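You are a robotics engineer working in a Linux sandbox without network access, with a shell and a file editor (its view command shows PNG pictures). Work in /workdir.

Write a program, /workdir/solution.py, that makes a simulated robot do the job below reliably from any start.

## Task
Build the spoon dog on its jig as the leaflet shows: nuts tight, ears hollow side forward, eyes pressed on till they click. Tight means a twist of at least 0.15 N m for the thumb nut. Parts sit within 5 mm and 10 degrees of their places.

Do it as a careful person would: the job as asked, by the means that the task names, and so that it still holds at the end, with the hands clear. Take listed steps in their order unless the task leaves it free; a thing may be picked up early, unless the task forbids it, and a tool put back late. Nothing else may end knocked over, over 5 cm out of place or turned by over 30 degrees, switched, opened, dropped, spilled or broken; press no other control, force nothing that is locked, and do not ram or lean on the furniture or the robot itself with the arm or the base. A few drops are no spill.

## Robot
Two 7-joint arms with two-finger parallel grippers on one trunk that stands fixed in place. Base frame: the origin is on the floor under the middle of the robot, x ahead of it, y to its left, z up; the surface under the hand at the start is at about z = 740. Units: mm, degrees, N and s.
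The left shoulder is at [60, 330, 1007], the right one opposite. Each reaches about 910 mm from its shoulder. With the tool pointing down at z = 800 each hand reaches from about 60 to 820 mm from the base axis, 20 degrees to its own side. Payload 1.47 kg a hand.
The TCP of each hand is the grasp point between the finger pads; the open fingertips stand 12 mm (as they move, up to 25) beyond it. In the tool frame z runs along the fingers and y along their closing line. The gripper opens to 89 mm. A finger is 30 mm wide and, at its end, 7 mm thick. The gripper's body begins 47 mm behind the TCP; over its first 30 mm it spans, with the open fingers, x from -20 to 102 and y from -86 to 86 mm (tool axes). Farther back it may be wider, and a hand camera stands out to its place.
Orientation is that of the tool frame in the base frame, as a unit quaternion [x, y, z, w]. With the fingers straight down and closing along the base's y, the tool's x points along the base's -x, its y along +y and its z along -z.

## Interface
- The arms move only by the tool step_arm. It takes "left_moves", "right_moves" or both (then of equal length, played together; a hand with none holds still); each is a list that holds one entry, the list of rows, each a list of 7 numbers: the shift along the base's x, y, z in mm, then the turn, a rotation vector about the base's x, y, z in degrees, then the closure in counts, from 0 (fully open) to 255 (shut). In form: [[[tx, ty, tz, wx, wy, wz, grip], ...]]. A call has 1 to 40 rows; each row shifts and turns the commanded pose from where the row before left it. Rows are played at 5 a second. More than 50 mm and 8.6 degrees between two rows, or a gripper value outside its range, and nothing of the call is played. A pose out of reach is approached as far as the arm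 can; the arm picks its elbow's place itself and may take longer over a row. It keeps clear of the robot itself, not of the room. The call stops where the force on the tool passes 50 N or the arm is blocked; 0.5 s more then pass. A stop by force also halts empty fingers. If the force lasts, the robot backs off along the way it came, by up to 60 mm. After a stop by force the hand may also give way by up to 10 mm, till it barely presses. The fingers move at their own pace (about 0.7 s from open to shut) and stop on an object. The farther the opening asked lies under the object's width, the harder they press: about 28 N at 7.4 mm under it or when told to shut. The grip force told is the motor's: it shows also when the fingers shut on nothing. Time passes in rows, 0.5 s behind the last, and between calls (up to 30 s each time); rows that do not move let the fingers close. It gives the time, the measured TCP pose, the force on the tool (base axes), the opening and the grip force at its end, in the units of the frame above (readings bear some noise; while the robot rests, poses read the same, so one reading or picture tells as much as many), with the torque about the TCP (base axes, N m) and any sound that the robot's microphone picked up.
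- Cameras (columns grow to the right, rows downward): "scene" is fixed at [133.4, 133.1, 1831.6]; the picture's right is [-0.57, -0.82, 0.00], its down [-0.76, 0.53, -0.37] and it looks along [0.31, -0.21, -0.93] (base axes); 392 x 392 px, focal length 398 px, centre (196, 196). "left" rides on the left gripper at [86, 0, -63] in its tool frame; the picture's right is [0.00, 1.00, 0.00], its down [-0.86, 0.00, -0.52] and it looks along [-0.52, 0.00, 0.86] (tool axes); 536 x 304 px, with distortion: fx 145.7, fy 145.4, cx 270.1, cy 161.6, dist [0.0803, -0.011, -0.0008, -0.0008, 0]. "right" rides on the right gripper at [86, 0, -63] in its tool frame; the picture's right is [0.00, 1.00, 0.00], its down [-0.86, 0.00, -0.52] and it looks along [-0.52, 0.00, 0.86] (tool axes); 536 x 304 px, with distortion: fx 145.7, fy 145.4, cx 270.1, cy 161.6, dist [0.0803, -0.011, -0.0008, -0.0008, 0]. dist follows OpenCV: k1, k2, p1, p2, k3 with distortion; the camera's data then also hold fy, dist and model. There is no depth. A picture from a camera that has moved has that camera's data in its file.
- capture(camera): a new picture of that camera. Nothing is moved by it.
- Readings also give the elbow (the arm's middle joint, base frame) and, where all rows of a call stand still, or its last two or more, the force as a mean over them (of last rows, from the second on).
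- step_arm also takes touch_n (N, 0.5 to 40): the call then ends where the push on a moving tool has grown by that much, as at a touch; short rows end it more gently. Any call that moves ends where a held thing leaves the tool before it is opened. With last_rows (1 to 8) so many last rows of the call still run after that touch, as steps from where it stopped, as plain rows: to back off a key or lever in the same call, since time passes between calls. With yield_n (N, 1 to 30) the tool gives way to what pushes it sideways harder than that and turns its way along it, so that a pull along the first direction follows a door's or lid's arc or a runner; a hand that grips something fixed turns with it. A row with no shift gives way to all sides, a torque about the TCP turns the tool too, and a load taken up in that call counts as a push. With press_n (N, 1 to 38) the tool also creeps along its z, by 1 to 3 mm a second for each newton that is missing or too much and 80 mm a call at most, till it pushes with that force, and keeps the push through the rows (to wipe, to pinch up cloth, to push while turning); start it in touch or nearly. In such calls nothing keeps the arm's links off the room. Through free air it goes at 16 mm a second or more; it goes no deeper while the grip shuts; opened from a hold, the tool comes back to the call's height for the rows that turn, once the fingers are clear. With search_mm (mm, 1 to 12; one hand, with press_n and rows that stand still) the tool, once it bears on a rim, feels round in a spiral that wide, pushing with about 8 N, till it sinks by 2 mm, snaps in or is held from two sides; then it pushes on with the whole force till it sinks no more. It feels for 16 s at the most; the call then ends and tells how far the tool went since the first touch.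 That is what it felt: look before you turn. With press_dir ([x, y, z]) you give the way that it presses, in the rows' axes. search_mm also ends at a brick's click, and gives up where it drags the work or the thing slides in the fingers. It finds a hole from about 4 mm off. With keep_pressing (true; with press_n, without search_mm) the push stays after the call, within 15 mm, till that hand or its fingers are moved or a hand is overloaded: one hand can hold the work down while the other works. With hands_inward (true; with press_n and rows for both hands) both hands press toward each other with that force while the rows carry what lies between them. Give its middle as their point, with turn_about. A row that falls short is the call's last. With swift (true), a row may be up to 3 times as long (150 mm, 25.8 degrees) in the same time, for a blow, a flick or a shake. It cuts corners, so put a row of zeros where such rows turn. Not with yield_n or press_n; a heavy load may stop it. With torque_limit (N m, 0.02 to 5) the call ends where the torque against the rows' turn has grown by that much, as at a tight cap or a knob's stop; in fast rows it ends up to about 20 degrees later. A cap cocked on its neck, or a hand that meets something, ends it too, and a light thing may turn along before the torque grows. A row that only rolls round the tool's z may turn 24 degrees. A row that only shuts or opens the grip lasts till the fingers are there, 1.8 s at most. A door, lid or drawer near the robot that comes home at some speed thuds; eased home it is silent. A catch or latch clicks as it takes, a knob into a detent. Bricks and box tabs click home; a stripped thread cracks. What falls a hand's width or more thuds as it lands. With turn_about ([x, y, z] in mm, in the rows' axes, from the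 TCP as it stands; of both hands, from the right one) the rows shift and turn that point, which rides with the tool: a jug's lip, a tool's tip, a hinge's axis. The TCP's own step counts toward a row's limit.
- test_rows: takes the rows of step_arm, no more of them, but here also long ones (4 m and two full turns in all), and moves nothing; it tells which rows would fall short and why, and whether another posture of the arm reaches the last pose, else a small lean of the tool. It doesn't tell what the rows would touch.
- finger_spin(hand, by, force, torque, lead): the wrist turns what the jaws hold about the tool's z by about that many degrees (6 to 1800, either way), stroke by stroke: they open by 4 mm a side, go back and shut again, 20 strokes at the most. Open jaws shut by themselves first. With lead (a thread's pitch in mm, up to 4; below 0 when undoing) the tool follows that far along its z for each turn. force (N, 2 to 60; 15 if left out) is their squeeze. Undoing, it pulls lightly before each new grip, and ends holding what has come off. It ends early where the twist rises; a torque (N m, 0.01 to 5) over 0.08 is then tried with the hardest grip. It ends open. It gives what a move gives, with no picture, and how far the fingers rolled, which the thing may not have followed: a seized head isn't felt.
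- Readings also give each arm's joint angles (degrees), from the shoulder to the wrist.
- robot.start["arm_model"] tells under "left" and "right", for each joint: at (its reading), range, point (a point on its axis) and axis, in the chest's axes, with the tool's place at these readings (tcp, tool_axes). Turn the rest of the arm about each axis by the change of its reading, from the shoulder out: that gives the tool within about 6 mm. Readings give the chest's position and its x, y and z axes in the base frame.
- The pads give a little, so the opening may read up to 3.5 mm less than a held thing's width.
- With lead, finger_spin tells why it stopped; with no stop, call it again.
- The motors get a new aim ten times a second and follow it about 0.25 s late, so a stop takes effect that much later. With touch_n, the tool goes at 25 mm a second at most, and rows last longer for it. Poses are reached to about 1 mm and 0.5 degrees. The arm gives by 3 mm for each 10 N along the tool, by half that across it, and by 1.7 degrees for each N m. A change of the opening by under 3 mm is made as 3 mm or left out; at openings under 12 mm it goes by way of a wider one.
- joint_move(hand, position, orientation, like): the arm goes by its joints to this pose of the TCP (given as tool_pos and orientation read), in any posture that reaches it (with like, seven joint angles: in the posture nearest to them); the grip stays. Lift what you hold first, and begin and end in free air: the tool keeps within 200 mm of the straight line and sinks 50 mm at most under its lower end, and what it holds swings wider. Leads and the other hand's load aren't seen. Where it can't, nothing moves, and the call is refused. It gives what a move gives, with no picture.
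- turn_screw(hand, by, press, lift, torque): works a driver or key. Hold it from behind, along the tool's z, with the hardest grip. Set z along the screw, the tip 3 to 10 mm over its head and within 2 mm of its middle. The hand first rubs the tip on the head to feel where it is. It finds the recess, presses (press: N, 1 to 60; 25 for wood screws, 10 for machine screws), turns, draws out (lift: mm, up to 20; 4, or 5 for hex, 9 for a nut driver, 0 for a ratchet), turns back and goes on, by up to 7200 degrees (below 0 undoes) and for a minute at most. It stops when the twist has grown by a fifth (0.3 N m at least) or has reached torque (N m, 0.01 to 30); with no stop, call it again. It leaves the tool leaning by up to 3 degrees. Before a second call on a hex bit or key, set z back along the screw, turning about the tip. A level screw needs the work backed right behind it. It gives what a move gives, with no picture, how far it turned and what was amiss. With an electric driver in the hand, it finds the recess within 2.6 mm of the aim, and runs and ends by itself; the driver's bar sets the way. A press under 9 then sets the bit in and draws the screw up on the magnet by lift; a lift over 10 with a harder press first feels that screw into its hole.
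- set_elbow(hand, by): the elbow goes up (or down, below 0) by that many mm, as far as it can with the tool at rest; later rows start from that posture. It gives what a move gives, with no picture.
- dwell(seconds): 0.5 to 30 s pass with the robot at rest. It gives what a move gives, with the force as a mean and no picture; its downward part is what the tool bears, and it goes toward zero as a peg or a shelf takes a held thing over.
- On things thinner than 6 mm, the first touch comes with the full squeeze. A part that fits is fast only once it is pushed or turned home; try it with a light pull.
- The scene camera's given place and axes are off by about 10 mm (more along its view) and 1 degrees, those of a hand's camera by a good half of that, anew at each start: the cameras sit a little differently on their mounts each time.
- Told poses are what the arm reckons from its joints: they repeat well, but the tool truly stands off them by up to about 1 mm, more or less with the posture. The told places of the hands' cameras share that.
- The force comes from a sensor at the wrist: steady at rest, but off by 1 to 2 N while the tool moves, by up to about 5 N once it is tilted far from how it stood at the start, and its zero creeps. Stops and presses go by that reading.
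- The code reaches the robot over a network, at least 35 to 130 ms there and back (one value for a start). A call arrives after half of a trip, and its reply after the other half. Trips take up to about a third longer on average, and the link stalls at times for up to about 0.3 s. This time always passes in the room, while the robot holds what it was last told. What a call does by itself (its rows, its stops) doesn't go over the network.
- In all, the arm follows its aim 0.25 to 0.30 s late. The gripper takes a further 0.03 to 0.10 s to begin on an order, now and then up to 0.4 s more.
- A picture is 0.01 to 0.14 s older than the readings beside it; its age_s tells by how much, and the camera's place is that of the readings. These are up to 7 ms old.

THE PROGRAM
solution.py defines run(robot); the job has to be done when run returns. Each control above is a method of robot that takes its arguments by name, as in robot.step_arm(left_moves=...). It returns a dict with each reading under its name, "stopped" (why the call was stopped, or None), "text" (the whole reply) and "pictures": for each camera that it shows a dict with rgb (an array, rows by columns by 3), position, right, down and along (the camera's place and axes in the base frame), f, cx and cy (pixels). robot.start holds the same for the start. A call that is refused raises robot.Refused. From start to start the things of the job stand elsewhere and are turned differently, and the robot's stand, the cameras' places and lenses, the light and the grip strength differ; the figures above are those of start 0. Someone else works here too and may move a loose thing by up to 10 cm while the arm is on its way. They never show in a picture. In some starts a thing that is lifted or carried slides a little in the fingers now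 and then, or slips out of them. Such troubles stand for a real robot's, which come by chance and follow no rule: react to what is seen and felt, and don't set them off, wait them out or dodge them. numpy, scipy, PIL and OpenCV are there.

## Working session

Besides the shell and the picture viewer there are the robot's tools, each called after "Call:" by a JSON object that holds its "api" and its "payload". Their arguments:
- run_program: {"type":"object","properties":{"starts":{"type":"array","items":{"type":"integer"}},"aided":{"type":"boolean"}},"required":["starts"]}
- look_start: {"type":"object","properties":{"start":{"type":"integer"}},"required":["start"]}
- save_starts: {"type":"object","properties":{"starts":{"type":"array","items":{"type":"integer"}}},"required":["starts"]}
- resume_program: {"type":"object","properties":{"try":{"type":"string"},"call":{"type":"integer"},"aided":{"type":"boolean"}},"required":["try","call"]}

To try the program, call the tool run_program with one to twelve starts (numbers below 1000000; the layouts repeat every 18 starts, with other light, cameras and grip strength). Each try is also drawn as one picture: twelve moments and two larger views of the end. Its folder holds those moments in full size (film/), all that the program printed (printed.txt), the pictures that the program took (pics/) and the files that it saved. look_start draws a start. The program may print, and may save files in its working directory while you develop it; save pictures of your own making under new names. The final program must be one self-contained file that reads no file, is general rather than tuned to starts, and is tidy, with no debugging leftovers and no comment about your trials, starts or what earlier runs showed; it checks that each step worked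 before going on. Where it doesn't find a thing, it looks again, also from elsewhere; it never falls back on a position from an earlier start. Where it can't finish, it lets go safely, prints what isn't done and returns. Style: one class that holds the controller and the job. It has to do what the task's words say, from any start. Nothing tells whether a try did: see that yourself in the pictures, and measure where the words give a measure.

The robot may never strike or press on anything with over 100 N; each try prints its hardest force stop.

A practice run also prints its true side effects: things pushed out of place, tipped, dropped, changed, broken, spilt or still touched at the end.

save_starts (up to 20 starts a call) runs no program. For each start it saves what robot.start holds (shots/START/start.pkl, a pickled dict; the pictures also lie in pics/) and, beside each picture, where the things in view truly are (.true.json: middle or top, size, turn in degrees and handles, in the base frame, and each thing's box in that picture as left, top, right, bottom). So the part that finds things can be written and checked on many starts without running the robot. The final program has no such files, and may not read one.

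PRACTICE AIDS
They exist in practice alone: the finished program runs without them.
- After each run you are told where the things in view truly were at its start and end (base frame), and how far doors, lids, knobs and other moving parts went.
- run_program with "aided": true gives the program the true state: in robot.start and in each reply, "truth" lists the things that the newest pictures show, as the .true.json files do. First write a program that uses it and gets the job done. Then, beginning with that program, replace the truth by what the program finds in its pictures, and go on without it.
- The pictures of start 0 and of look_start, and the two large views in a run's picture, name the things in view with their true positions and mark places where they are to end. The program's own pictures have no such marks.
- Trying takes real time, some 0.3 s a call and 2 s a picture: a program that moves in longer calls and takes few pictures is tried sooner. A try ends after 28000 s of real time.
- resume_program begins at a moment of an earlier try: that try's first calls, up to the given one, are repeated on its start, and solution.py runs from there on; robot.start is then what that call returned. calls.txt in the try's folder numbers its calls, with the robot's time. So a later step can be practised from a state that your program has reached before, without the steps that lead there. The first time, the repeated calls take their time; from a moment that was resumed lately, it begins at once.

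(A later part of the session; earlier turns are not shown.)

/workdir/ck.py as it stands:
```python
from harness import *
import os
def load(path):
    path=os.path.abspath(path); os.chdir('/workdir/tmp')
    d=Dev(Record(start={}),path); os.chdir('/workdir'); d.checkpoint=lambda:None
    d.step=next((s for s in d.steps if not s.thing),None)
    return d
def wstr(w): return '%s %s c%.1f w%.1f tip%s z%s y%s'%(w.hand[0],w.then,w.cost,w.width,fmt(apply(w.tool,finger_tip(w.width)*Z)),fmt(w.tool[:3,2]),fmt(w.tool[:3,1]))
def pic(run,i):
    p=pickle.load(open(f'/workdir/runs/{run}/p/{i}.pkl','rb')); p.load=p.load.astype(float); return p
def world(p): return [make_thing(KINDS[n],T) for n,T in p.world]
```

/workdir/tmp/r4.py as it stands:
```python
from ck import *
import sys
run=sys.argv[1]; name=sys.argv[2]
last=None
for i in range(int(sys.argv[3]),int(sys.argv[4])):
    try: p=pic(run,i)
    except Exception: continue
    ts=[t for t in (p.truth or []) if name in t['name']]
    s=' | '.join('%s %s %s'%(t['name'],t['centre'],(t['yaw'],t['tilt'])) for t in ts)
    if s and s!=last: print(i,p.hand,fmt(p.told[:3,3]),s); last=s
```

```bash
cd /workdir && export OPENBLAS_NUM_THREADS=1 OMP_NUM_THREADS=1 && grep -h -A1 -B1 "in hand" runs/0{24,28,33,35}_start*/log.txt | grep -v "^--" | cut -d']' -f2- | awk '/first fit/{f=$3} /in hand/{l=$0; getline t; n=split(l,a," "); k=3; while(a[k] !~ /^-?[0-9]/)k++; if(a[k]!=0||a[k+1]!=0) print f, l, t}' | cut -c1-170; sed -n '/^class Dev/,$p' harness.py | head -90
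```

```text
  in hand spine (0.61 0.61) 2 0.61 1229 [-0.2 -0.4 -1.7] [2.0 -0.4 2.8]     truth [-0.6 -0.1 0.2] tilt 40.49 40
  in hand spine (0.65 0.65) 2 0.65 1113 [-0.5 -0.1 0.2] [-0.7 0.2 0.0]     truth [-0.5 0.5 -0.2] tilt 20.91 21
  in hand spine (0.68 0.67) 2 0.68 1631 [-0.4 -0.1 0.6] [-0.0 -2.0 -0.2]     truth [-0.8 -0.3 0.2] tilt 2.22 3
  in hand right front leg (0.66 0.66) 2 0.66 1140 [-0.4 -0.2 -0.4] [-0.5 0.5 0.2]     truth [-1.2 -0.6 -0.0] tilt 0.77 0
  in hand right hind leg (0.65 0.65) 2 0.65 1153 [-0.2 -0.0 2.3] [-0.3 -3.1 0.5]     truth [-0.3 0.2 -0.1] tilt 3.11 3
  in hand left front leg (0.66 0.66) 2 0.66 1044 [0.2 -0.0 0.1] [-0.8 0.2 -0.0]     truth [-0.2 -0.0 -0.2] tilt 0.60 1
  in hand left hind leg (0.67 0.67) 2 0.67 1036 [-0.8 -0.2 0.2] [-0.3 0.3 0.2]     truth [-0.3 -1.0 0.0] tilt 0.53 0
  in hand spacer (0.83 0.83) 2 0.83 267 [-0.1 -0.0 -1.4] [-0.0 -1.1 -0.0]     truth [-0.9 0.7 -0.0] tilt 178.89 0
  in hand spacer (0.76 0.75) 2 0.76 269 [-0.5 -0.1 0.3] [0.4 0.0 -0.3]     truth [-1.4 0.3 0.0] tilt 0.50 1
  in hand nut (0.67 0.68) 2 0.67 387 [0.4 -0.1 -0.5] [-0.2 -0.5 0.2]     truth [0.1 -0.1 -0.3] tilt 0.50 0
  in hand nut (0.66 0.67) 2 0.66 402 [-0.4 0.1 -0.7] [-0.9 -1.6 0.6]     truth [-0.6 1.2 -1.3] tilt 1.88 0
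  in hand tail (0.57 0.56) 2 0.57 405 [0.3 1.0 -0.6] [-2.5 3.3 -2.2]     truth [0.0 -1.1 -0.3] tilt 4.20 3
  in hand tongue (0.59 0.59) 2 0.59 919 [-0.1 0.7 -0.1] [-0.2 -3.7 -0.6]     truth [0.1 -1.3 -0.2] tilt 3.77 3
  in hand skull (0.60 0.59) 2 0.60 2075 [0.4 0.1 0.3] [-1.0 0.2 -0.3]     truth [-0.2 -0.5 -0.1] tilt 1.34 1
  in hand nut (0.63 0.64) 2 0.63 497 [-1.8 0.2 1.2] [0.4 -1.7 0.0]     truth [1.2 -1.7 -2.4] tilt 1.59 0
  in hand eye (0.77 0.75) 2 0.77 64 [0.2 0.0 -0.8] [0.2 0.7 0.1]     truth [-0.2 0.4 0.5] tilt 1.23 0
  in hand eye (0.65 0.65) 2 0.65 79 [-0.3 -0.1 -0.2] [-0.2 -0.1 0.2]     truth [16.8 0.8 24.9] tilt 0.38 0
  in hand ear (0.66 0.66) 2 0.66 211 [1.2 -0.1 -1.1] [0.3 -3.5 -0.8]     truth [0.0 0.1 -0.2] tilt 3.78 2
  in hand ear (0.65 0.64) 2 0.65 351 [0.2 -0.3 -1.3] [2.8 -1.9 1.0]     truth [0.0 0.1 0.3] tilt 2.65 2
  in hand spine (0.56 0.56) 2 0.56 1167 [0.1 -0.6 0.9] [1.6 0.1 2.7]     truth [0.3 0.1 -0.3] tilt 77.60 78
  in hand spine (0.63 0.63) 2 0.63 973 [-0.0 0.3 -0.1] [0.3 0.0 -0.2]     truth [0.7 0.7 0.2] tilt 71.36 72
  in hand spine (0.66 0.67) 2 0.66 1635 [-1.3 -0.1 2.0] [-0.9 -9.3 -0.4]     truth [0.2 -0.3 -0.1] tilt 9.13 9
  in hand spine (0.65 0.66) 2 0.65 1642 [-0.6 -0.0 1.5] [0.8 -6.0 0.1]     truth [-0.0 -0.7 1.3] tilt 5.79 7
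  in hand spine (0.69 0.69) 2 0.69 1926 [0.3 0.1 0.4] [-0.1 -3.1 -0.0]     truth [0.3 -0.2 1.3] tilt 3.03 4
  in hand right front leg (0.63 0.63) 2 0.63 813 [-0.1 -0.1 -0.4] [0.3 -0.0 -0.5]     truth [-0.3 -0.8 -0.1] tilt 0.24 1
  in hand right hind leg (0.68 0.68) 2 0.68 1135 [-2.1 -0.0 0.8] [1.2 -0.1 2.5]     truth [-0.7 1.1 -0.7] tilt 1.43 1
  in hand left front leg (0.72 0.72) 2 0.72 1076 [-0.2 0.0 -0.1] [-0.2 0.2 -0.5]     truth [-0.1 -0.9 -0.6] tilt 0.32 1
  in hand left hind leg (0.69 0.69) 2 0.69 809 [0.1 0.1 -0.6] [-0.4 -0.1 0.0]     truth [-0.0 -0.5 -0.3] tilt 0.44 0
  in hand left hind leg (0.66 0.66) 2 0.66 1032 [-0.7 0.1 -0.3] [-0.4 0.4 -2.6]     truth [0.8 -0.9 -0.3] tilt 1.00 0
  in hand spacer (0.76 0.74) 2 0.76 252 [-0.4 0.0 -0.2] [-0.1 -0.9 0.5]     truth [-0.9 0.0 -0.5] tilt 179.30 0
  in hand spacer (0.76 0.76) 2 0.76 252 [-0.5 0.1 0.1] [0.1 -0.4 0.3]     truth [0.3 -0.4 -0.1] tilt 179.84 1
  in hand nut (0.71 0.70) 2 0.71 412 [-0.2 -0.0 -0.6] [-0.4 -0.6 -0.3]     truth [-0.2 0.5 0.4] tilt 0.98 0
  in hand nut (0.59 0.58) 2 0.59 491 [-0.2 0.3 -0.4] [-0.6 0.1 -0.0]     truth [0.5 0.0 -0.1] tilt 0.69 1
  in hand spine (0.50 0.50) 2 0.50 1132 [1.3 0.0 -1.8] [1.2 3.4 0.3]     truth [0.2 -0.1 -0.3] tilt 70.65 71
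  in hand spine (0.50 0.50 0.48 0.50 0.50 0.48) 29 0.50 1212 [-0.7 0.1 -0.0] [-0.2 0.3 -0.0]     truth [-0.4 0.0 -0.2] tilt 70.34 70
  in hand spine (0.63 0.63) 2 0.63 1805 [0.2 0.1 -0.9] [0.3 0.2 0.1]     truth [0.8 -0.7 -1.2] tilt 0.31 0
  in hand right front leg (0.61 0.60) 2 0.61 1103 [-0.2 -0.3 -0.3] [-0.1 0.1 0.5]     truth [-1.3 -1.0 -0.7] tilt 0.16 1
  in hand right hind leg (0.58 0.58) 2 0.58 1163 [-0.9 0.1 0.5] [0.3 0.3 1.0]     truth [-1.8 -0.3 -1.7] tilt 0.14 0
  in hand left front leg (0.58 0.58) 2 0.58 787 [-0.1 0.0 0.2] [0.1 -0.1 0.3]     truth [0.4 0.1 -0.1] tilt 0.21 0
  in hand left hind leg (0.63 0.63) 2 0.63 939 [-1.8 -0.1 0.2] [0.3 0.7 -0.2]     truth [-0.7 -0.8 -1.3] tilt 0.92 1
  in hand spacer (0.61 0.61) 2 0.61 197 [0.3 0.0 -0.5] [-0.5 1.6 -0.5]     truth [0.8 -0.2 -0.7] tilt 178.48 1
  in hand spacer (0.66 0.68) 2 0.66 226 [0.0 -0.3 0.3] [0.1 1.1 0.1]     truth [-1.7 0.9 -0.7] tilt 1.40 1
  in hand nut (0.60 0.61) 2 0.60 323 [-1.4 0.0 0.5] [0.0 -1.7 0.4]     truth [-0.5 1.7 -1.7] tilt 1.90 0
  in hand nut (0.62 0.60) 2 0.62 356 [-1.4 -0.0 0.4] [-0.2 -0.6 -0.3]     truth [0.6 -1.3 -1.4] tilt 0.45 1
  in hand tail (0.54 0.55) 2 0.54 359 [0.4 0.3 -0.3] [-1.9 0.5 -3.8]     truth [-0.2 0.1 -0.9] tilt 2.43 3
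  in hand tongue (0.62 0.62) 2 0.62 824 [0.0 0.1 -0.6] [-1.9 0.6 -0.1]     truth [-0.8 -0.5 -1.3] tilt 2.31 3
  in hand tongue (0.60 0.60) 2 0.60 819 [0.3 0.2 -0.6] [0.6 -0.1 -0.5]     truth [-0.9 -0.4 -0.3] tilt 0.56 1
  in hand tongue (0.62 0.60) 2 0.62 799 [-0.4 -0.1 0.4] [1.1 0.2 0.1]     truth [-1.4 -0.6 -0.4] tilt 1.08 1
  in hand skull (0.54 0.53) 2 0.54 887 [-1.1 -0.0 0.7] [1.6 -0.5 -0.9]     truth [-1.3 0.6 -1.8] tilt 1.69 0
  in hand nut (0.60 0.61) 2 0.60 290 [0.9 -0.3 -0.6] [1.0 1.1 0.0]     truth [-0.1 -0.8 -0.4] tilt 82.18 83
  in hand nut (0.70 0.71) 2 0.70 462 [-1.0 0.1 -0.0] [0.7 -0.7 0.4]     truth [-0.9 -0.7 -1.3] tilt 1.05 1
  in hand eye (0.57 0.66) 2 0.68 71 [0.4 -0.3 -0.8] [1.4 -21.3 -0.4]     truth [-1.1 0.1 -0.0] tilt 21.31 0
  in hand spine (0.56 0.56) 2 0.56 1081 [-0.3 0.4 -0.8] [1.1 0.2 1.4]     truth [1.8 0.5 0.2] tilt 29.38 31
  in hand spine (0.60 0.60) 2 0.60 2102 [-0.5 -0.1 0.4] [-0.1 -0.7 0.0]     truth [0.2 -0.2 0.1] tilt 0.79 0
  in hand right front leg (0.68 0.68) 2 0.68 574 [0.4 0.0 0.2] [-0.3 0.2 0.8]     truth [-0.1 -0.5 0.0] tilt 0.35 1
  in hand right front leg (0.64 0.64) 2 0.64 1168 [-0.7 0.0 -0.0] [0.2 0.4 -0.5]     truth [-0.8 -1.1 0.6] tilt 0.40 0
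  in hand right hind leg (0.62 0.62) 2 0.62 714 [-0.0 -0.2 -2.2] [0.1 0.1 -0.6]     truth [0.1 -1.0 0.9] tilt 0.42 1
  in hand right hind leg (0.65 0.65) 2 0.65 1142 [-0.2 -0.0 0.1] [0.6 0.1 1.2]     truth [-0.1 -0.8 -0.7] tilt 1.08 0
  in hand left front leg (0.65 0.65) 2 0.65 647 [-0.7 0.9 -0.4] [0.2 -0.4 -1.0]     truth [0.5 0.6 -0.1] tilt 0.56 1
  in hand left front leg (0.66 0.66) 2 0.66 891 [-0.1 -0.1 0.2] [0.7 0.4 -0.1]     truth [-0.2 -1.1 -0.2] tilt 0.85 1
  in hand left hind leg (0.56 0.57) 2 0.56 631 [-0.1 0.2 0.3] [-0.6 1.5 1.9]     truth [2.0 -1.1 -0.2] tilt 1.53 1
  in hand spacer (0.71 0.72) 2 0.71 224 [0.6 0.0 -0.4] [-0.1 -0.4 0.2]     truth [-0.9 -0.4 -0.1] tilt 0.22 0
  in hand spacer (0.74 0.73) 2 0.74 310 [-0.6 -0.1 0.1] [-0.5 -1.6 0.4]     truth [-0.8 -0.0 -0.5] tilt 1.57 180
  in hand nut (0.65 0.65) 2 0.65 495 [-0.4 0.1 -0.6] [0.5 -0.8 0.3]     truth [0.1 -1.0 -0.5] tilt 0.91 0
  in hand nut (0.63 0.63) 2 0.63 368 [0.4 0.1 -1.0] [-0.0 -0.6 -0.1]     truth [-0.8 0.1 0.2] tilt 0.65 0
  in hand tail (0.54 0.55) 2 0.54 405 [-0.1 0.2 0.5] [-1.1 -0.5 -1.9]     truth [-0.7 -0.6 -0.7] tilt 1.28 1
  in hand tongue (0.67 0.67) 2 0.67 682 [-1.7 0.1 -0.1] [2.1 -0.2 0.1]     truth [-0.5 -0.2 -0.3] tilt 1.69 4
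  in hand skull (0.62 0.62) 2 0.62 1782 [0.1 0.2 -0.2] [-0.9 -0.2 0.1]     truth [0.2 -0.8 -0.2] tilt 1.18 0
  in hand nut (0.57 0.58) 2 0.57 184 [0.0 0.7 -0.1] [0.2 -1.1 0.2]     truth [-0.1 -0.2 -0.4] tilt 14.19 10
  in hand nut (0.66 0.66) 2 0.66 218 [0.1 0.2 0.2] [-0.8 -0.3 -0.4]     truth [0.2 -0.8 0.4] tilt 90.41 90
  in hand nut (0.69 0.71) 2 0.69 484 [-0.4 -0.1 0.9] [0.7 0.7 0.1]     truth [-1.1 -0.0 -0.6] tilt 1.25 1
  in hand eye (0.66 0.66) 2 0.66 77 [0.1 0.0 -0.5] [0.5 -2.0 0.0]     truth [0.2 -0.3 0.6] tilt 2.08 1
  in hand eye (0.67 0.69) 2 0.67 75 [0.7 0.2 -1.2] [-1.1 -0.3 -0.5]     truth [18.3 -0.9 24.2] tilt 2.37 0
  in hand ear (0.60 0.61) 2 0.60 287 [1.7 0.4 0.9] [2.0 -3.5 1.3]     truth [0.4 -0.7 0.4] tilt 3.92 0
  in hand ear (0.58 0.59) 2 0.58 208 [1.4 -0.1 -1.0] [1.9 -2.5 -0.9]     truth [1.2 0.0 0.7] tilt 2.62 2
  in hand nut (0.75 0.74) 2 0.75 166 [1.1 0.0 -0.7] [0.1 -0.1 0.1]     truth [0.3 -0.6 0.7] tilt 0.35 0
  in hand nut (0.64 0.63) 2 0.64 211 [0.2 -0.4 -0.5] [-0.1 -0.4 0.3]     truth [-0.6 -0.9 -0.1] tilt 0.81 0
  in hand spine (0.34 0.55) 2 0.55 2158 [0.9 0.1 2.1] [-0.4 7.4 -0.1]     truth [-0.5 -0.1 1.0] tilt 7.60 8
  in hand spine (0.57 0.57) 2 0.57 2133 [-0.0 0.0 -0.0] [-0.0 1.6 -0.0]     truth [-0.1 -0.2 1.3] tilt 1.75 3
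  in hand right front leg (0.66 0.66) 2 0.66 1092 [0.7 -0.3 -0.8] [-0.2 0.1 -0.1]     truth [-1.3 -1.2 0.1] tilt 0.26 0
  in hand right hind leg (0.58 0.58) 2 0.58 1188 [-0.2 0.1 0.3] [0.7 -0.7 1.6]     truth [-1.3 -0.5 -0.4] tilt 0.80 1
  in hand left front leg (0.61 0.61) 2 0.61 1092 [1.1 0.0 -0.3] [-0.3 -3.1 -0.4]     truth [0.5 -1.2 -0.7] tilt 2.97 3
  in hand left front leg (0.60 0.60) 2 0.60 713 [0.2 0.2 -0.2] [0.2 0.4 -0.5]     truth [-0.9 -0.8 0.3] tilt 0.32 0
  in hand left front leg (0.65 0.65) 2 0.65 1134 [-0.2 -0.0 -0.3] [-0.1 -0.4 -0.2]     truth [0.5 -2.1 0.0] tilt 0.58 0
  in hand left hind leg (0.61 0.61) 2 0.61 948 [1.2 -0.5 0.9] [-6.7 0.8 8.2]     truth [0.7 -1.8 -1.3] tilt 1.32 1
  in hand spacer (0.71 0.71) 2 0.71 274 [-0.1 -0.3 0.1] [-0.9 -0.3 -0.5]     truth [-1.2 -0.0 -0.5] tilt 1.03 1
  in hand spacer (0.66 0.67) 2 0.66 267 [0.3 -0.3 -0.3] [0.3 -1.1 -0.1]     truth [-1.5 -0.1 -0.9] tilt 0.96 1
  in hand nut (0.67 0.68) 2 0.67 466 [0.0 -0.1 -0.3] [0.1 -1.0 0.8]     truth [-1.3 -0.6 -0.7] tilt 0.83 1
  in hand nut (0.60 0.61) 2 0.60 506 [0.5 0.3 -1.1] [-0.8 -0.3 0.3]     truth [0.6 -0.1 0.5] tilt 0.86 0
  in hand tail (0.55 0.56) 2 0.55 370 [0.5 0.4 -0.3] [-1.1 0.7 -1.1]     truth [-0.2 -1.1 -0.7] tilt 1.29 1
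  in hand tongue (0.70 0.70) 2 0.70 756 [-0.8 -0.1 1.1] [-0.8 0.6 -0.1]     truth [-0.3 0.9 -2.0] tilt 1.00 2
  in hand skull (0.56 0.56) 2 0.56 912 [0.5 0.2 -0.3] [0.7 1.9 -0.3]     truth [-0.3 -0.8 0.3] tilt 1.98 2
  in hand nut (0.65 0.65) 2 0.65 287 [0.1 -0.3 -0.0] [0.5 1.2 0.3]     truth [-0.5 -0.1 0.1] tilt 81.14 82
  in hand nut (0.69 0.69) 2 0.69 477 [-0.7 -0.1 0.5] [1.1 0.3 -0.3]     truth [-1.2 0.2 -0.6] tilt 1.14 1
  in hand eye (0.78 0.78) 2 0.78 71 [0.6 0.0 -0.6] [0.2 0.6 -0.2]     truth [-0.4 0.5 0.5] tilt 0.71 0
  in hand eye (0.75 0.75) 2 0.75 83 [0.3 0.1 -0.7] [-0.5 0.3 -0.2]     truth [16.9 0.1 25.2] tilt 0.79 0
  in hand ear (0.61 0.63) 2 0.61 220 [0.0 -0.3 1.1] [0.9 -0.3 -0.3]     truth [0.0 -0.1 -1.8] tilt 0.91 1
  in hand ear (0.63 0.62) 2 0.63 246 [0.1 0.0 1.4] [2.6 -0.4 1.6]     truth [-0.5 0.3 -2.9] tilt 5.45 3
  in hand nut (0.60 0.61) 2 0.60 157 [-0.2 0.0 0.3] [0.4 0.9 0.0]     truth [0.0 0.0 -0.4] tilt 0.73 0
  in hand eye (0.61 0.58) 2 0.61 39 [-0.6 0.4 -1.0] [-0.3 2.0 -0.0]     truth [109 375 32.9] tilt 1.65 0
  in hand spine (0.65 0.65) 2 0.65 2215 [-0.3 -0.3 0.5] [-0.8 4.0 -1.4]     truth [1.2 -1.1 -0.5] tilt 3.88 3
  in hand right front leg (0.66 0.67) 2 0.66 1085 [0.6 0.1 -1.1] [0.3 -0.5 1.0]     truth [0.2 -1.7 0.3] tilt 0.38 0
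  in hand right hind leg (0.64 0.64) 2 0.64 1092 [0.4 -0.1 -0.5] [0.3 0.0 0.8]     truth [-0.3 -1.0 -0.1] tilt 0.25 0
  in hand left front leg (0.61 0.62) 2 0.61 739 [0.2 -0.1 -0.7] [-0.6 0.3 0.0]     truth [1.0 -1.6 -1.0] tilt 0.74 0
  in hand left hind leg (0.56 0.57) 2 0.56 878 [-1.1 0.1 -0.5] [2.2 1.5 -4.0]     truth [-0.2 -2.3 -0.5] tilt 1.83 2
  in hand spacer (0.63 0.64) 2 0.63 233 [0.0 -0.1 0.1] [-0.8 -0.3 0.0]     truth [0.7 -0.5 -1.1] tilt 179.05 1
  in hand spacer (0.71 0.71) 2 0.71 232 [-1.2 0.0 0.4] [0.4 -0.1 0.1]     truth [-1.1 -1.1 -0.5] tilt 0.16 0
  in hand nut (0.67 0.67) 2 0.67 356 [0.6 0.0 2.4] [-0.3 -1.0 -0.4]     truth [-0.3 -0.1 -0.2] tilt 1.11 1
  in hand nut (0.62 0.62) 2 0.62 453 [1.1 0.5 -1.7] [1.3 0.5 0.4]     truth [0.1 0.5 1.3] tilt 1.06 1
  in hand tail (0.51 0.53) 2 0.51 360 [-0.2 0.8 1.0] [-1.8 -2.1 -0.9]     truth [-1.3 -1.2 -1.5] tilt 2.69 2
  in hand tongue (0.61 0.61) 2 0.61 777 [-0.4 -0.4 -0.4] [1.0 0.7 0.6]     truth [-0.1 -0.1 -0.2] tilt 1.53 1
  in hand tongue (0.67 0.67) 2 0.67 720 [-0.8 0.3 -0.7] [0.2 0.5 0.6]     truth [0.3 0.4 -0.2] tilt 0.40 2
  in hand skull (0.56 0.58) 2 0.56 1902 [0.5 0.1 0.1] [-1.0 -0.3 -0.3]     truth [0.7 -0.9 -0.7] tilt 1.30 1
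  in hand nut (0.57 0.56) 2 0.57 477 [-1.0 0.0 0.3] [0.0 -1.1 -0.2]     truth [0.7 0.1 -1.9] tilt 1.11 1
  in hand eye (0.64 0.69) 2 0.64 69 [0.1 0.2 -0.2] [0.6 -3.4 0.2]     truth [-0.5 -0.3 -0.9] tilt 3.15 1
  in hand eye (0.61 0.61) 2 0.61 75 [0.1 0.1 -0.5] [-1.0 0.2 -0.4]     truth [-0.8 -0.2 0.1] tilt 1.16 1
  in hand ear (0.56 0.49) 2 0.56 205 [0.5 -0.3 0.1] [0.7 -0.3 2.3]     truth [0.1 -0.3 -0.5] tilt 2.82 1
  in hand ear (0.52 0.50) 2 0.52 281 [-0.6 -0.2 0.2] [0.9 2.9 3.6]     truth [-0.9 -0.0 -2.6] tilt 2.63 3
  in hand nut (0.71 0.70) 2 0.71 153 [1.0 -0.1 -1.0] [-0.1 -0.4 -0.2]     truth [-0.2 -0.1 -0.2] tilt 0.44 0
  in hand spine (0.64 0.64) 2 0.64 1325 [-0.4 -0.4 -0.5] [0.3 -0.1 -0.3]     truth [0.8 0.3 -0.3] tilt 18.91 19
  in hand spine (0.55 0.54) 2 0.55 2076 [-0.0 -0.3 0.7] [-0.3 0.9 0.2]     truth [0.0 0.0 0.8] tilt 1.24 2
  in hand right front leg (0.62 0.62) 2 0.62 1120 [0.5 -0.2 -0.1] [-0.2 -0.2 0.4]     truth [-0.2 -0.5 1.0] tilt 0.07 1
  in hand right hind leg (0.66 0.66) 2 0.66 853 [0.4 0.4 -0.6] [-0.9 0.3 2.8]     truth [0.4 -0.4 0.2] tilt 1.19 1
  in hand left front leg (0.69 0.69) 2 0.69 1043 [-1.1 0.2 0.8] [-0.8 -0.1 -0.1]     truth [1.3 0.2 0.1] tilt 0.96 1
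  in hand left hind leg (0.63 0.63) 2 0.63 1008 [0.4 -0.2 -0.3] [-0.4 0.4 0.0]     truth [0.5 -0.1 0.6] tilt 0.43 0
  in hand spacer (0.75 0.76) 2 0.75 266 [-0.0 -0.1 -0.2] [-0.2 -0.2 -0.1]     truth [-0.7 0.6 0.5] tilt 0.25 1
  in hand spacer (0.66 0.66) 2 0.66 196 [0.6 0.1 -0.4] [0.2 0.7 0.0]     truth [0.7 0.4 -0.1] tilt 0.87 0
  in hand nut (0.63 0.61) 2 0.63 388 [0.7 0.0 0.1] [0.2 -0.5 -0.4]     truth [0.2 -0.5 -0.4] tilt 0.35 0
  in hand nut (0.63 0.63) 2 0.63 345 [0.2 -0.0 -0.1] [-0.1 -1.9 0.4]     truth [0.2 -0.3 0.6] tilt 1.73 2
  in hand nut (0.70 0.70) 2 0.70 500 [0.3 -0.1 -0.2] [1.0 -0.3 -0.8]     truth [-0.5 0.6 -0.7] tilt 1.19 1
  in hand tail (0.57 0.56) 2 0.57 361 [-0.3 -0.1 -0.0] [-1.2 0.3 1.7]     truth [0.1 -0.0 0.5] tilt 1.28 1
  in hand tongue (0.68 0.69) 2 0.68 781 [-0.2 0.3 -0.1] [1.3 0.2 -0.3]     truth [0.4 -0.4 -1.0] tilt 1.23 3
  in hand skull (0.62 0.62) 2 0.62 1891 [0.1 0.0 -0.3] [-0.5 0.3 0.0]     truth [0.1 -0.4 0.2] tilt 0.94 0
  in hand nut (0.70 0.71) 2 0.70 389 [-0.1 0.1 0.2] [-0.8 -1.0 0.3]     truth [0.7 1.7 -1.2] tilt 1.48 0
  in hand eye (0.79 0.75) 2 0.79 85 [0.8 -0.1 -0.6] [0.4 -1.5 0.1]     truth [-0.2 0.7 1.1] tilt 1.25 0
  in hand eye (0.66 0.66) 2 0.66 76 [1.5 -0.4 -0.3] [0.2 -1.4 -0.3]     truth [18.5 0.7 25.2] tilt 1.23 0
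< truncated lines 137-192 >
...t 3.68 2
  in hand tongue (0.63 0.62) 2 0.63 835 [2.5 1.0 -0.0] [-3.2 -0.1 -2.2]     truth [-2.3 -0.0 -0.7] tilt 3.08 3
  in hand skull (0.55 0.55) 2 0.55 1754 [0.3 -0.0 -0.2] [-1.5 0.2 -0.1]     truth [0.1 -0.5 -0.4] tilt 1.49 1
  in hand nut (0.63 0.63) 2 0.63 390 [1.2 0.0 -1.2] [-0.4 0.2 0.3]     truth [-0.5 -0.2 0.1] tilt 0.29 0
  in hand eye (0.78 0.80) 2 0.78 64 [-0.1 0.1 -0.6] [0.0 -2.9 0.2]     truth [-0.3 -0.0 -0.6] tilt 2.87 0
  in hand eye (0.62 0.66) 2 0.62 77 [0.4 0.0 -0.6] [-0.2 -3.8 0.1]     truth [16.8 0.5 23.8] tilt 3.84 0
  in hand ear (0.57 0.58) 2 0.57 258 [1.2 -0.1 -0.4] [1.3 -2.8 2.9]     truth [-0.1 0.1 -0.7] tilt 2.67 1
  in hand ear (0.67 0.67) 2 0.67 151 [1.7 -0.1 -2.1] [0.8 2.2 -0.6]     truth [0.1 -0.5 1.0] tilt 83.47 85
  in hand ear (0.62 0.61) 2 0.62 258 [0.5 -0.8 -0.0] [0.6 -4.7 1.7]     truth [1.4 -0.5 -0.9] tilt 50.06 50
  in hand ear (0.59 0.59) 2 0.59 248 [0.6 -0.1 -0.8] [0.6 1.1 0.0]     truth [-0.7 0.5 -1.1] tilt 1.37 1
  in hand spine (0.51 0.52) 2 0.51 2134 [0.2 -0.6 0.9] [1.6 4.6 0.6]     truth [-0.5 1.1 -1.5] tilt 5.09 5
  in hand right front leg (0.53 0.53) 2 0.53 830 [-0.1 0.5 0.2] [0.1 -0.4 0.2]     truth [-0.0 0.4 0.9] tilt 11.76 12
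  in hand right front leg (0.62 0.62) 2 0.62 958 [0.5 0.2 -0.3] [-0.3 -0.0 1.5]     truth [-0.6 -0.8 -1.0] tilt 0.97 1
  in hand right hind leg (0.52 0.52) 2 0.52 1267 [-0.0 0.1 0.3] [0.4 0.0 0.5]     truth [-0.3 0.4 -0.2] tilt 0.21 1
  in hand left front leg (0.62 0.62) 2 0.62 855 [-0.3 -0.2 -0.1] [0.1 0.2 0.1]     truth [-0.3 -0.2 -0.1] tilt 0.52 1
  in hand left hind leg (0.58 0.59) 2 0.58 1069 [0.2 -1.3 0.4] [-3.0 -0.6 9.9]     truth [0.1 -0.7 -0.8] tilt 5.05 5
  in hand spacer (0.47 0.48 0.46 0.43 0.35 0.39) 29 0.47 188 [0.3 0.1 1.3] [-0.7 3.2 -0.1]     truth [-0.1 -0.0 0.6] tilt 3.25 0
  in hand spacer (0.70 0.70) 2 0.70 269 [-1.0 -0.5 0.9] [0.2 -1.5 -0.5]     truth [-1.3 0.8 0.1] tilt 1.50 1
  in hand nut (0.66 0.67) 2 0.66 334 [-0.3 0.1 -0.5] [0.9 -1.3 0.3]     truth [0.0 0.9 -1.1] tilt 1.59 1
  in hand nut (0.66 0.66) 2 0.66 161 [0.5 0.0 -0.4] [-0.5 -0.5 -0.2]     truth [-0.0 -0.0 0.3] tilt 0.75 0
  in hand nut (0.64 0.65) 2 0.64 132 [-0.4 -0.0 -0.6] [-0.1 -0.9 -0.0]     truth [0.4 0.3 -0.1] tilt 1.26 0
  in hand nut (0.62 0.61) 2 0.62 163 [0.2 -0.0 -0.5] [0.7 -1.1 0.0]     truth [-0.9 0.3 0.2] tilt 1.58 1
  in hand nut (0.62 0.64) 2 0.62 184 [0.5 -0.0 -0.8] [-0.6 -0.3 0.1]     truth [-0.0 -0.1 0.4] tilt 0.90 0
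  in hand spine (0.28 0.26 0.30 0.28 0.26 0.31) 29 0.40 1997 [-2.7 0.6 2.9] [-6.9 -0.7 -10.8]     truth [1.4 0.8 -0.4] tilt 0.71 1
  in hand spine (0.61 0.61) 2 0.61 1949 [3.1 -0.1 -3.4] [-1.7 1.5 -2.5]     truth [-0.3 -1.0 -0.0] tilt 1.72 2
  in hand spine (0.68 0.69) 2 0.68 1260 [0.7 -0.6 0.5] [1.9 -0.6 -2.7]     truth [0.0 1.0 0.6] tilt 40.78 41
  in hand spine (0.67 0.67) 2 0.67 1105 [0.0 -0.0 -0.2] [0.0 0.1 -0.1]     truth [0.2 0.7 0.1] tilt 37.80 38
  in hand spine (0.57 0.56) 2 0.57 1572 [-0.2 0.0 0.1] [-0.1 3.2 -0.1]     truth [-0.2 -0.1 1.4] tilt 3.04 4
  in hand right front leg (0.64 0.64) 2 0.64 1221 [-0.2 -0.2 0.1] [-0.1 0.1 -0.2]     truth [-0.7 -1.1 0.3] tilt 0.24 1
  in hand right hind leg (0.65 0.65) 2 0.65 1196 [-0.6 0.1 -0.3] [0.1 -0.1 0.5]     truth [-1.0 -0.5 0.4] tilt 0.26 0
  in hand left front leg (0.65 0.65) 2 0.65 767 [-0.1 0.3 -0.1] [0.4 0.2 0.5]     truth [0.3 -1.3 0.6] tilt 0.54 1
  in hand left hind leg (0.65 0.65) 2 0.65 1235 [-0.8 0.1 0.6] [0.2 0.0 0.9]     truth [1.1 -1.8 -0.3] tilt 0.19 0
  in hand spacer (0.76 0.76) 2 0.76 260 [0.4 0.2 -0.4] [-0.1 -0.4 0.1]     truth [-1.1 0.0 -0.4] tilt 179.63 0
  in hand spacer (0.71 0.71) 2 0.71 281 [-0.9 0.2 1.0] [-0.2 -0.2 -0.2]     truth [-0.4 -0.3 -0.3] tilt 0.09 0
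  in hand nut (0.62 0.62) 2 0.62 446 [0.3 0.1 -0.5] [0.6 -0.2 -0.2]     truth [0.3 -0.7 -0.6] tilt 0.53 0
  in hand nut (0.71 0.70) 2 0.71 381 [0.5 0.1 -0.6] [-0.6 -0.6 0.3]     truth [0.9 0.8 0.3] tilt 1.03 1
  in hand tail (0.56 0.56) 2 0.56 370 [-0.2 0.6 0.0] [-1.6 0.3 -2.8]     truth [-1.2 -0.7 0.1] tilt 1.74 1
  in hand tongue (0.71 0.71) 2 0.71 673 [-0.1 -0.1 -0.3] [-0.9 -0.1 -0.1]     truth [0.0 0.6 0.1] tilt 1.22 3
  in hand skull (0.61 0.60) 2 0.61 1898 [1.0 0.2 -0.2] [-0.8 -0.3 -0.2]     truth [0.1 -0.3 0.2] tilt 0.67 0
  in hand nut (0.71 0.72) 2 0.71 359 [0.1 0.0 0.3] [1.0 -0.8 -0.3]     truth [0.8 -0.8 -0.8] tilt 1.22 1
  in hand eye (0.75 0.75) 2 0.75 62 [-0.9 0.2 0.2] [-0.9 -1.8 0.1]     truth [0.4 -0.9 -0.0] tilt 2.13 0
  in hand eye (0.61 0.63) 2 0.61 83 [-0.0 0.2 -0.4] [-0.6 -0.2 -0.0]     truth [17.8 -1.7 23.3] tilt 2.80 0
  in hand ear (0.63 0.61) 2 0.63 341 [0.9 0.3 0.1] [1.3 -1.0 -1.6]     truth [0.6 -0.3 -0.9] tilt 1.85 2
  in hand ear (0.57 0.61) 2 0.57 312 [0.3 0.3 -0.1] [2.0 -3.2 1.1]     truth [-0.6 -0.1 -0.6] tilt 3.92 3
  in hand spine (0.24 0.34 0.29 0.27 0.51) 5 0.50 1999 [0.5 -0.5 1.8] [-2.9 15.9 -12.6]     truth [-0.6 0.6 -0.6] tilt 16.36 17
  in hand spine (0.56 0.56) 2 0.56 1076 [0.7 -0.7 -0.4] [0.6 -0.5 1.1]     truth [-0.7 0.2 0.3] tilt 20.55 21
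  in hand spine (0.55 0.55) 2 0.55 1694 [0.2 -0.6 -0.0] [0.8 0.2 0.1]     truth [0.0 -1.1 0.3] tilt 0.51 0
  in hand right front leg (0.53 0.54) 2 0.53 997 [-0.2 -0.4 0.5] [0.1 0.3 0.6]     truth [-1.4 -0.2 1.6] tilt 0.22 1
  in hand right hind leg (0.62 0.62) 2 0.62 562 [0.5 0.1 -1.0] [-1.5 0.4 0.1]     truth [-1.0 -0.2 1.2] tilt 0.94 1
  in hand right hind leg (0.54 0.55) 2 0.54 817 [0.2 0.2 -0.8] [-0.0 -0.4 -0.1]     truth [-1.9 0.4 2.6] tilt 0.44 0
  in hand left front leg (0.54 0.54) 2 0.54 770 [-0.3 -0.0 0.2] [-0.2 0.1 0.9]     truth [-1.3 1.2 1.3] tilt 0.60 1
  in hand left hind leg (0.48 0.48 0.48 0.48 0.38 0.32) 29 0.48 723 [-0.3 -0.1 -1.0] [4.9 0.5 -5.7]     truth [-0.4 0.4 0.4] tilt 1.43 2
  in hand left hind leg (0.59 0.59) 2 0.59 532 [0.4 0.5 -0.2] [0.0 0.7 -0.8]     truth [0.2 -0.6 0.4] tilt 0.86 1
  in hand left hind leg (0.43 0.43 0.44 0.43 0.43 0.44) 29 0.43 866 [-2.4 -0.4 2.5] [0.2 4.7 0.4]     truth [-2.7 -0.1 3.1] tilt 4.50 5
  in hand spacer (0.51 0.52) 2 0.51 261 [0.1 -0.3 0.6] [-0.3 -1.6 -0.0]     truth [-2.0 1.2 1.7] tilt 178.03 1
  in hand spacer (0.44 0.45 0.43 0.43 0.40 0.42) 29 0.44 249 [-0.9 -0.7 2.5] [0.6 5.9 -0.1]     truth [-3.6 2.0 1.3] tilt 5.79 0
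  in hand nut (0.56 0.57) 2 0.56 410 [0.1 -0.0 0.1] [-0.5 -0.0 0.2]     truth [-1.7 1.0 0.6] tilt 0.78 1
  in hand nut (0.47 0.47 0.47 0.46 0.47 0.47) 29 0.47 370 [-0.7 -0.0 0.2] [-0.2 -0.1 0.5]     truth [-0.4 0.1 1.0] tilt 0.19 0
  in hand tail (0.42 0.42 0.42 0.42 0.42 0.42) 29 0.42 382 [-0.1 0.4 0.7] [-1.9 -0.5 -0.8]     truth [-1.5 0.8 0.4] tilt 1.94 2
  in hand tongue (0.61 0.61) 2 0.61 697 [-1.2 -0.2 0.5] [-2.1 0.0 -0.2]     truth [-0.1 1.0 -0.2] tilt 2.32 4
  in hand skull (0.47 0.49 0.49 0.48 0.46 0.49) 29 0.47 922 [0.2 0.2 0.2] [0.2 0.1 -0.3]     truth [-0.6 -0.7 0.2] tilt 0.13 1
  in hand nut (0.56 0.56) 2 0.56 457 [0.8 0.0 -1.3] [-0.4 -0.2 -0.4]     truth [0.5 0.5 1.6] tilt 0.35 0
  in hand eye (0.72 0.73) 2 0.72 64 [0.3 0.0 -0.3] [-0.3 -0.2 0.1]     truth [-0.9 0.8 -0.2] tilt 0.39 0
  in hand eye (0.61 0.63) 2 0.61 69 [0.3 -0.3 -0.3] [-0.1 -3.4 -0.1]     truth [15.8 0.3 24.8] tilt 2.81 0
  in hand ear (0.48 0.48 0.50 0.49 0.47 0.50) 29 0.48 292 [-0.1 0.0 1.8] [1.5 2.1 2.0]     truth [-1.3 0.6 -1.3] tilt 3.22 2
  in hand ear (0.55 0.55) 2 0.55 224 [-0.1 -0.3 0.8] [1.5 -3.7 1.7]     truth [-1.7 1.0 -0.0] tilt 4.06 3
0.48  in hand tail 21 30 0.48 354 [0.1 0.8 1.1] [-1.5 -0.1 -2.1]     truth [-0.2 -0.6 -0.7] tilt 1.60 2
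0.48  in hand spine 21 30 0.48 1269 [2.4 0.1 -0.4] [1.6 0.1 2.5]     truth [2.4 -0.0 0.0] tilt 68.60 69
0.48  in hand spine 21 30 0.48 1227 [-0.5 -0.2 0.1] [-1.1 0.5 -0.1]     truth [1.7 -0.5 -0.1] tilt 67.09 68
0.47  in hand right hind leg 21 30 0.47 772 [-1.2 0.2 -0.9] [-1.4 0.0 2.0]     truth [0.9 -0.4 -0.7] tilt 0.84 1
0.46  in hand tail 21 30 0.46 420 [0.2 0.5 -0.6] [-1.9 -1.9 0.2]     truth [0.4 -0.6 -0.1] tilt 3.01 3
0.49  in hand left hind leg 21 30 0.49 615 [0.5 -0.5 -0.4] [-0.3 0.1 1.1]     truth [1.3 -0.5 -0.6] tilt 0.61 1
0.48  in hand tail 21 30 0.48 377 [-0.6 -0.6 0.8] [-2.0 -2.3 0.1]     truth [-1.2 0.5 -2.1] tilt 2.97 2
0.44  in hand skull 21 30 0.44 662 [0.6 0.3 -1.6] [0.8 1.0 -0.1]     truth [-0.1 -0.6 -0.1] tilt 1.63 1
0.49  in hand right front leg 21 30 0.49 1017 [0.6 -0.3 0.5] [-0.1 0.5 0.3]     truth [0.2 -0.3 0.2] tilt 0.30 1
0.46  in hand tail 21 30 0.46 366 [-0.7 0.3 3.1] [0.2 0.6 -2.2]     truth [-2.4 0.9 -2.4] tilt 0.46 0
0.47  in hand tail 21 30 0.47 352 [-0.2 -0.3 0.2] [-0.2 -0.5 0.1]     truth [-2.5 0.5 -2.1] tilt 0.85 1
0.49  in hand tail 21 30 0.49 371 [-0.1 -0.5 0.7] [0.1 -0.3 2.8]     truth [-2.2 1.2 -3.2] tilt 0.28 1
0.47  in hand tail 21 30 0.47 377 [-0.1 0.2 -0.8] [-0.8 -0.5 0.5]     truth [-2.2 0.7 -2.2] tilt 1.00 0
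0.44  in hand tail 21 30 0.44 427 [-0.1 -1.2 -0.4] [-0.5 0.7 0.0]     truth [-1.2 -0.4 1.1] tilt 0.65 1
0.47  in hand eye 21 30 0.47 33 [-0.7 0.2 0.8] [-0.1 -1.1 0.1]     truth [0.7 -0.4 -0.5] tilt 1.26 0
0.30  in hand left hind leg 0 10 0.62 1160 [1.4 0.4 1.3] [-11.9 1.5 12.8]     truth [0.2 -0.8 0.1] tilt 1.64 1
0.47  in hand tail 21 30 0.47 364 [-0.0 0.6 -0.3] [-1.3 1.0 -2.5]     truth [-0.7 -0.0 0.0] tilt 1.71 1
0.45  in hand tail 21 30 0.45 414 [-0.7 0.5 0.8] [0.2 -2.0 -0.8]     truth [-0.0 -0.9 1.4] tilt 1.83 2
0.48  in hand spine 21 30 0.48 2236 [-0.9 -0.7 0.5] [0.2 -0.6 -0.1]     truth [2.1 0.4 1.3] tilt 0.65 2
0.49  in hand tail 21 30 0.49 355 [-1.2 0.2 0.1] [-2.6 0.5 -0.7]     truth [-1.4 -0.5 -0.3] tilt 2.69 2
0.46  in hand nut 21 30 0.46 461 [-1.1 0.3 2.9] [-2.6 -1.1 0.3]     truth [1.0 -0.6 -0.5] tilt 3.10 0
0.50  in hand spine 21 30 0.50 1267 [-0.9 -0.0 -0.3] [2.0 -0.4 2.6]     truth [0.6 -1.1 -0.8] tilt 69.06 69
0.44  in hand eye 21 30 0.44 63 [0.2 -0.3 0.2] [-0.0 0.1 0.3]     truth [-48.2 -204 66.0] tilt 79.46 0
0.46  in hand eye 21 30 0.46 17 [-0.7 0.1 0.9] [-0.2 -1.4 0.0]     truth [-0.7 -1.7 1.8] tilt 1.58 179
0.44  in hand eye 21 30 0.44 36 [-0.5 0.3 0.6] [-0.1 -0.2 -0.1]     truth [0.0 1.2 3.0] tilt 0.18 179
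0.42  in hand eye 21 30 0.42 26 [-0.2 -0.3 0.8] [0.4 -0.3 -0.1]     truth [-1.0 -0.1 2.9] tilt 0.34 180
0.49  in hand eye 0 -10 0.65 80 [-0.3 -0.1 2.9] [-1.9 -21.0 -0.1]     truth [18.2 -1.6 21.0] tilt 21.37 0
0.43  in hand eye 0 -20 0.61 82 [-2.1 -0.1 -0.0] [-1.9 -40.7 -1.6]     truth [15.7 -1.3 24.0] tilt 41.23 0
0.48  in hand tail 21 30 0.48 390 [-0.6 0.5 0.8] [-2.0 -1.7 -1.9]     truth [-1.9 -0.6 -1.5] tilt 2.51 3
0.48  in hand nut 21 30 0.48 489 [0.4 0.3 -0.3] [-0.3 0.2 -0.1]     truth [0.3 -0.1 -0.5] tilt 0.57 0
0.47  in hand tail 21 30 0.47 396 [-1.0 0.5 0.6] [-0.8 -0.0 1.2]     truth [-0.5 -0.1 -0.2] tilt 1.06 1
0.49  in hand ear 0 -20 0.54 375 [-4.1 1.5 3.6] [-0.8 -20.9 0.7]     truth [-8.6 -1.8 -3.9] tilt 21.15 1
0.37  in hand spine 21 30 0.37 1937 [2.0 -0.5 0.8] [-0.3 4.3 0.4]     truth [1.2 0.2 2.0] tilt 4.39 4
0.49  in hand skull 21 30 0.49 848 [-0.2 0.4 -0.5] [-1.4 0.3 -0.2]     truth [-1.2 -0.2 0.1] tilt 1.38 0
class Dev(SpoonDog):
    def __init__(s,robot,resume=None):
        s.log=open('log.txt','w',buffering=1); s.pics=[]; s.tag=''; s.n=0; s.np=0; s.start=robot.start; s.resumed=bool(resume); s.last=False
        if resume:
            c=pickle.load(open(resume,'rb')); now=dict(robot.start); robot.start={**c['start'],**now}; s.start=robot.start
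        super().__init__(robot)
        if resume:
            s.n=c['n']; s.mounts.update(c['mounts']); s.grip=c['grip']; s.unexplored=0.0; s.readings={**c['readings'],**now}
            for name,extra in c['things']:
                t=make_thing(KINDS[name],np.eye(4)); vars(t).update(extra); s.things.append(t)
            s.jig=s.things[0]
            for h,i in c['held'].items(): s.held[h]=None if i is None else s.things[i]
            for st,i in zip(s.steps,c['done']): st.thing=None if i is None else s.things[i]; st.fast=i is not None
    def checkpoint(s):
        ix=lambda t:s.things.index(t) if t in s.things else None
        pickle.dump(dict(n=s.n,start={k:v for k,v in s.start.items() if k in('arm_model','chest position')},mounts=s.mounts,grip=s.grip,
          readings={k:v for k,v in s.readings.items() if k not in('pictures',)},
          things=[(t.name,{k:v for k,v in vars(t).items() if k not in vars(t.kind) and k!='kind'}) for t in s.things],
          held={h:ix(t) for h,t in s.held.items()},done=[ix(st.thing) for st in s.steps]),open(f'c{s.n}.pkl','wb'))
    def note(s,*w):
        if w[0]=="route" and w[2]<=24 and w[3]!="none": return
        if w[0]=="absent?" and not (w[4]>1 and w[5]>12 and w[2]<0.36) or w[0]=="  first fit" and w[1]>0.5: return
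        print('[%d t%.0f c%.0f p%d]'%(s.n,s.readings['clock'],time.process_time(),s.np),*[fmt(x) for x in w],file=s.log)
    def call(s,control,**a):
        s.n+=1
        r=super().call(control,**a)
        s.truth=r.get('truth')
        if r.get('stopped') and 'touch_n' not in a: s.note('stopped',control,r['stopped'])
        if 'left_tool_pos' in r or 'right_tool_pos' in r:
            with open('calls.log','a') as f: print(s.n,control,{k:v for k,v in a.items() if not k.endswith('_moves')},repr(r.get('text'))[:1500],file=f)
        return r
    def picture(s,hand):
        p=super().picture(hand); q=Record(**vars(p)); q.n=s.n; q.truth=s.truth; q.tag=s.tag; q.world=[(t.name,t.pose.copy()) for t in s.things]; q.load=q.load.astype(np.float16)
        q.held={h:(t.name,t.in_hand.copy()) for h,t in s.held.items() if t}
        os.makedirs('p',exist_ok=True); pickle.dump(q,open(f'p/{s.np}.pkl','wb')); s.np+=1; return p
    def do(s,step):
        if s.resumed and step.thing and step.fast and not s.last: return
        s.checkpoint(); s.note('=====',step.name); s.tag=step.name
        return super().do(step)
    def prepare(s):
        if not s.resumed: super().prepare()
    def last_look(s):
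        s.last=True; s.checkpoint(); s.note('===== last look'); super().last_look()
    def measure_hold(s,hand,*a):
        r=super().measure_hold(hand,*a); s.versus(s.held[hand]); return r
    def look_closely(s,thing):
        super().look_closely(thing); s.versus(thing)
    def versus(s,t):
        tr=[x for x in (s.truth or []) if t.name.split()[-1] in x['name'] and 'board' not in x['name']] if isinstance(s.truth,list) else []
        if tr:
            x=min(tr,key=lambda x:norm(middle_of(t)-x['centre'])); s.note('   truth',middle_of(t)-x['centre'],'tilt',angle(t.pose[:3,2],Z),x.get('tilt'))
    def plan(s,things,step):
        s.checkpoint()
        return super().plan(things,step)
    def mount(s,step,way):
        s.checkpoint(); s.note('--- mount')
        return super().mount(step,way)
def guarded(d,f):
    try: f(d)
    except Exception: print(traceback.format_exc()[-160:]); d.note(traceback.format_exc())
    import resource; d.note('END',resource.getrusage(resource.RUSAGE_SELF).ru_maxrss//1024,'MB')
def _logged(name):
    def f(s,*a,**k):
        try: return getattr(SpoonDog,name)(s,*a,**k)
        except Blocked as t: s.note('blocked',name,t); raise
    setattr(Dev,name,f)
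for _n in ('look_at','travel'): _logged(_n)
```

```bash
cd /workdir; grep -A2 "down .*False" runs/0{24,28,33,35}_start*/log.txt | grep -v "^--" | sed 's#runs/##;s#/log.txt.##; s/ t[0-9]* c[0-9]* p[0-9]*//' | cut -c1-130 | head -30
```

```text
024_start10[234]   down [0.5 0.2 -1.1] False (-3.80 1.70 4.10)
024_start10[240] inspect right hind leg 0.59 326 [0.4 -0.0 -0.4] [0.2 0.3 0.5]
024_start10[240] ===== left front leg
024_start14[244]   down [-0.1 0.8 -0.8] False (-0.40 -0.40 3.10)
024_start14[250] inspect left front leg 0.63 247 [0.6 1.3 -0.3] [0.1 0.5 -0.3]
024_start14[250] ===== left hind leg
024_start4[649]   down [-1.4 0.6 -1.1] False (0.70 -1.80 3.30)
024_start4[655] inspect tail 0.64 147 [-0.8 -2.2 -1.2] [-0.0 3.0 0.6]
024_start4[655] ===== tongue
028_start20[189]   down [0.9 0.2 -1.3] False (-0.80 -0.50 3.10)
028_start20[195] inspect right front leg 0.68 283 [0.6 0.1 -0.6] [0.1 0.8 -1.0]
028_start20[195] ===== right hind leg
028_start20[373]   down [-0.7 -0.7 -0.4] False (0.10 2.90 4.40)
028_start20[379] inspect hip spacer 0.68 101 [-0.4 -0.9 -0.8] [0.6 0.5 -0.3]
028_start20[379] ===== shoulder nut
028_start25[302]   down [-1.0 -0.6 -2.3] False (3.40 4.40 2.40)
028_start25[309] inspect right hind leg 0.53 334 [-0.2 0.4 -0.5] [0.5 0.5 0.1]
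028_start25[309] ===== left front leg
028_start26[509]   down [0.2 -0.6 -2.4] False (0.00 0.20 2.10)
028_start26[515] inspect tail 0.51 139 [-0.2 -2.7 -1.7] [-0.4 2.0 -1.4]
028_start26[515] ===== tongue
028_start33[608]   down [0.2 -0.6 -2.2] False (0.80 -1.20 2.30)
028_start33[614] inspect tail 0.38 144 [-0.1 -1.9 -1.0] [0.3 2.4 -0.4]
028_start33[620] inspect tail 0.52 299 [0.9 -0.8 -0.1] [-0.7 3.3 -0.5]
033_start36[451]   down [0.2 0.2 -1.9] False (0.40 -0.20 2.40)
033_start36[457] inspect tail 0.46 145 [-0.3 -2.0 -1.5] [0.8 3.0 1.0]
033_start36[457] ===== tongue
033_start37[486]   down [0.7 -0.4 -0.6] False (2.50 -0.10 2.80)
033_start37[492] inspect tongue 0.63 265 [1.1 -0.8 -2.1] [-0.6 -2.0 -1.5]
033_start37[492] ===== skull
```

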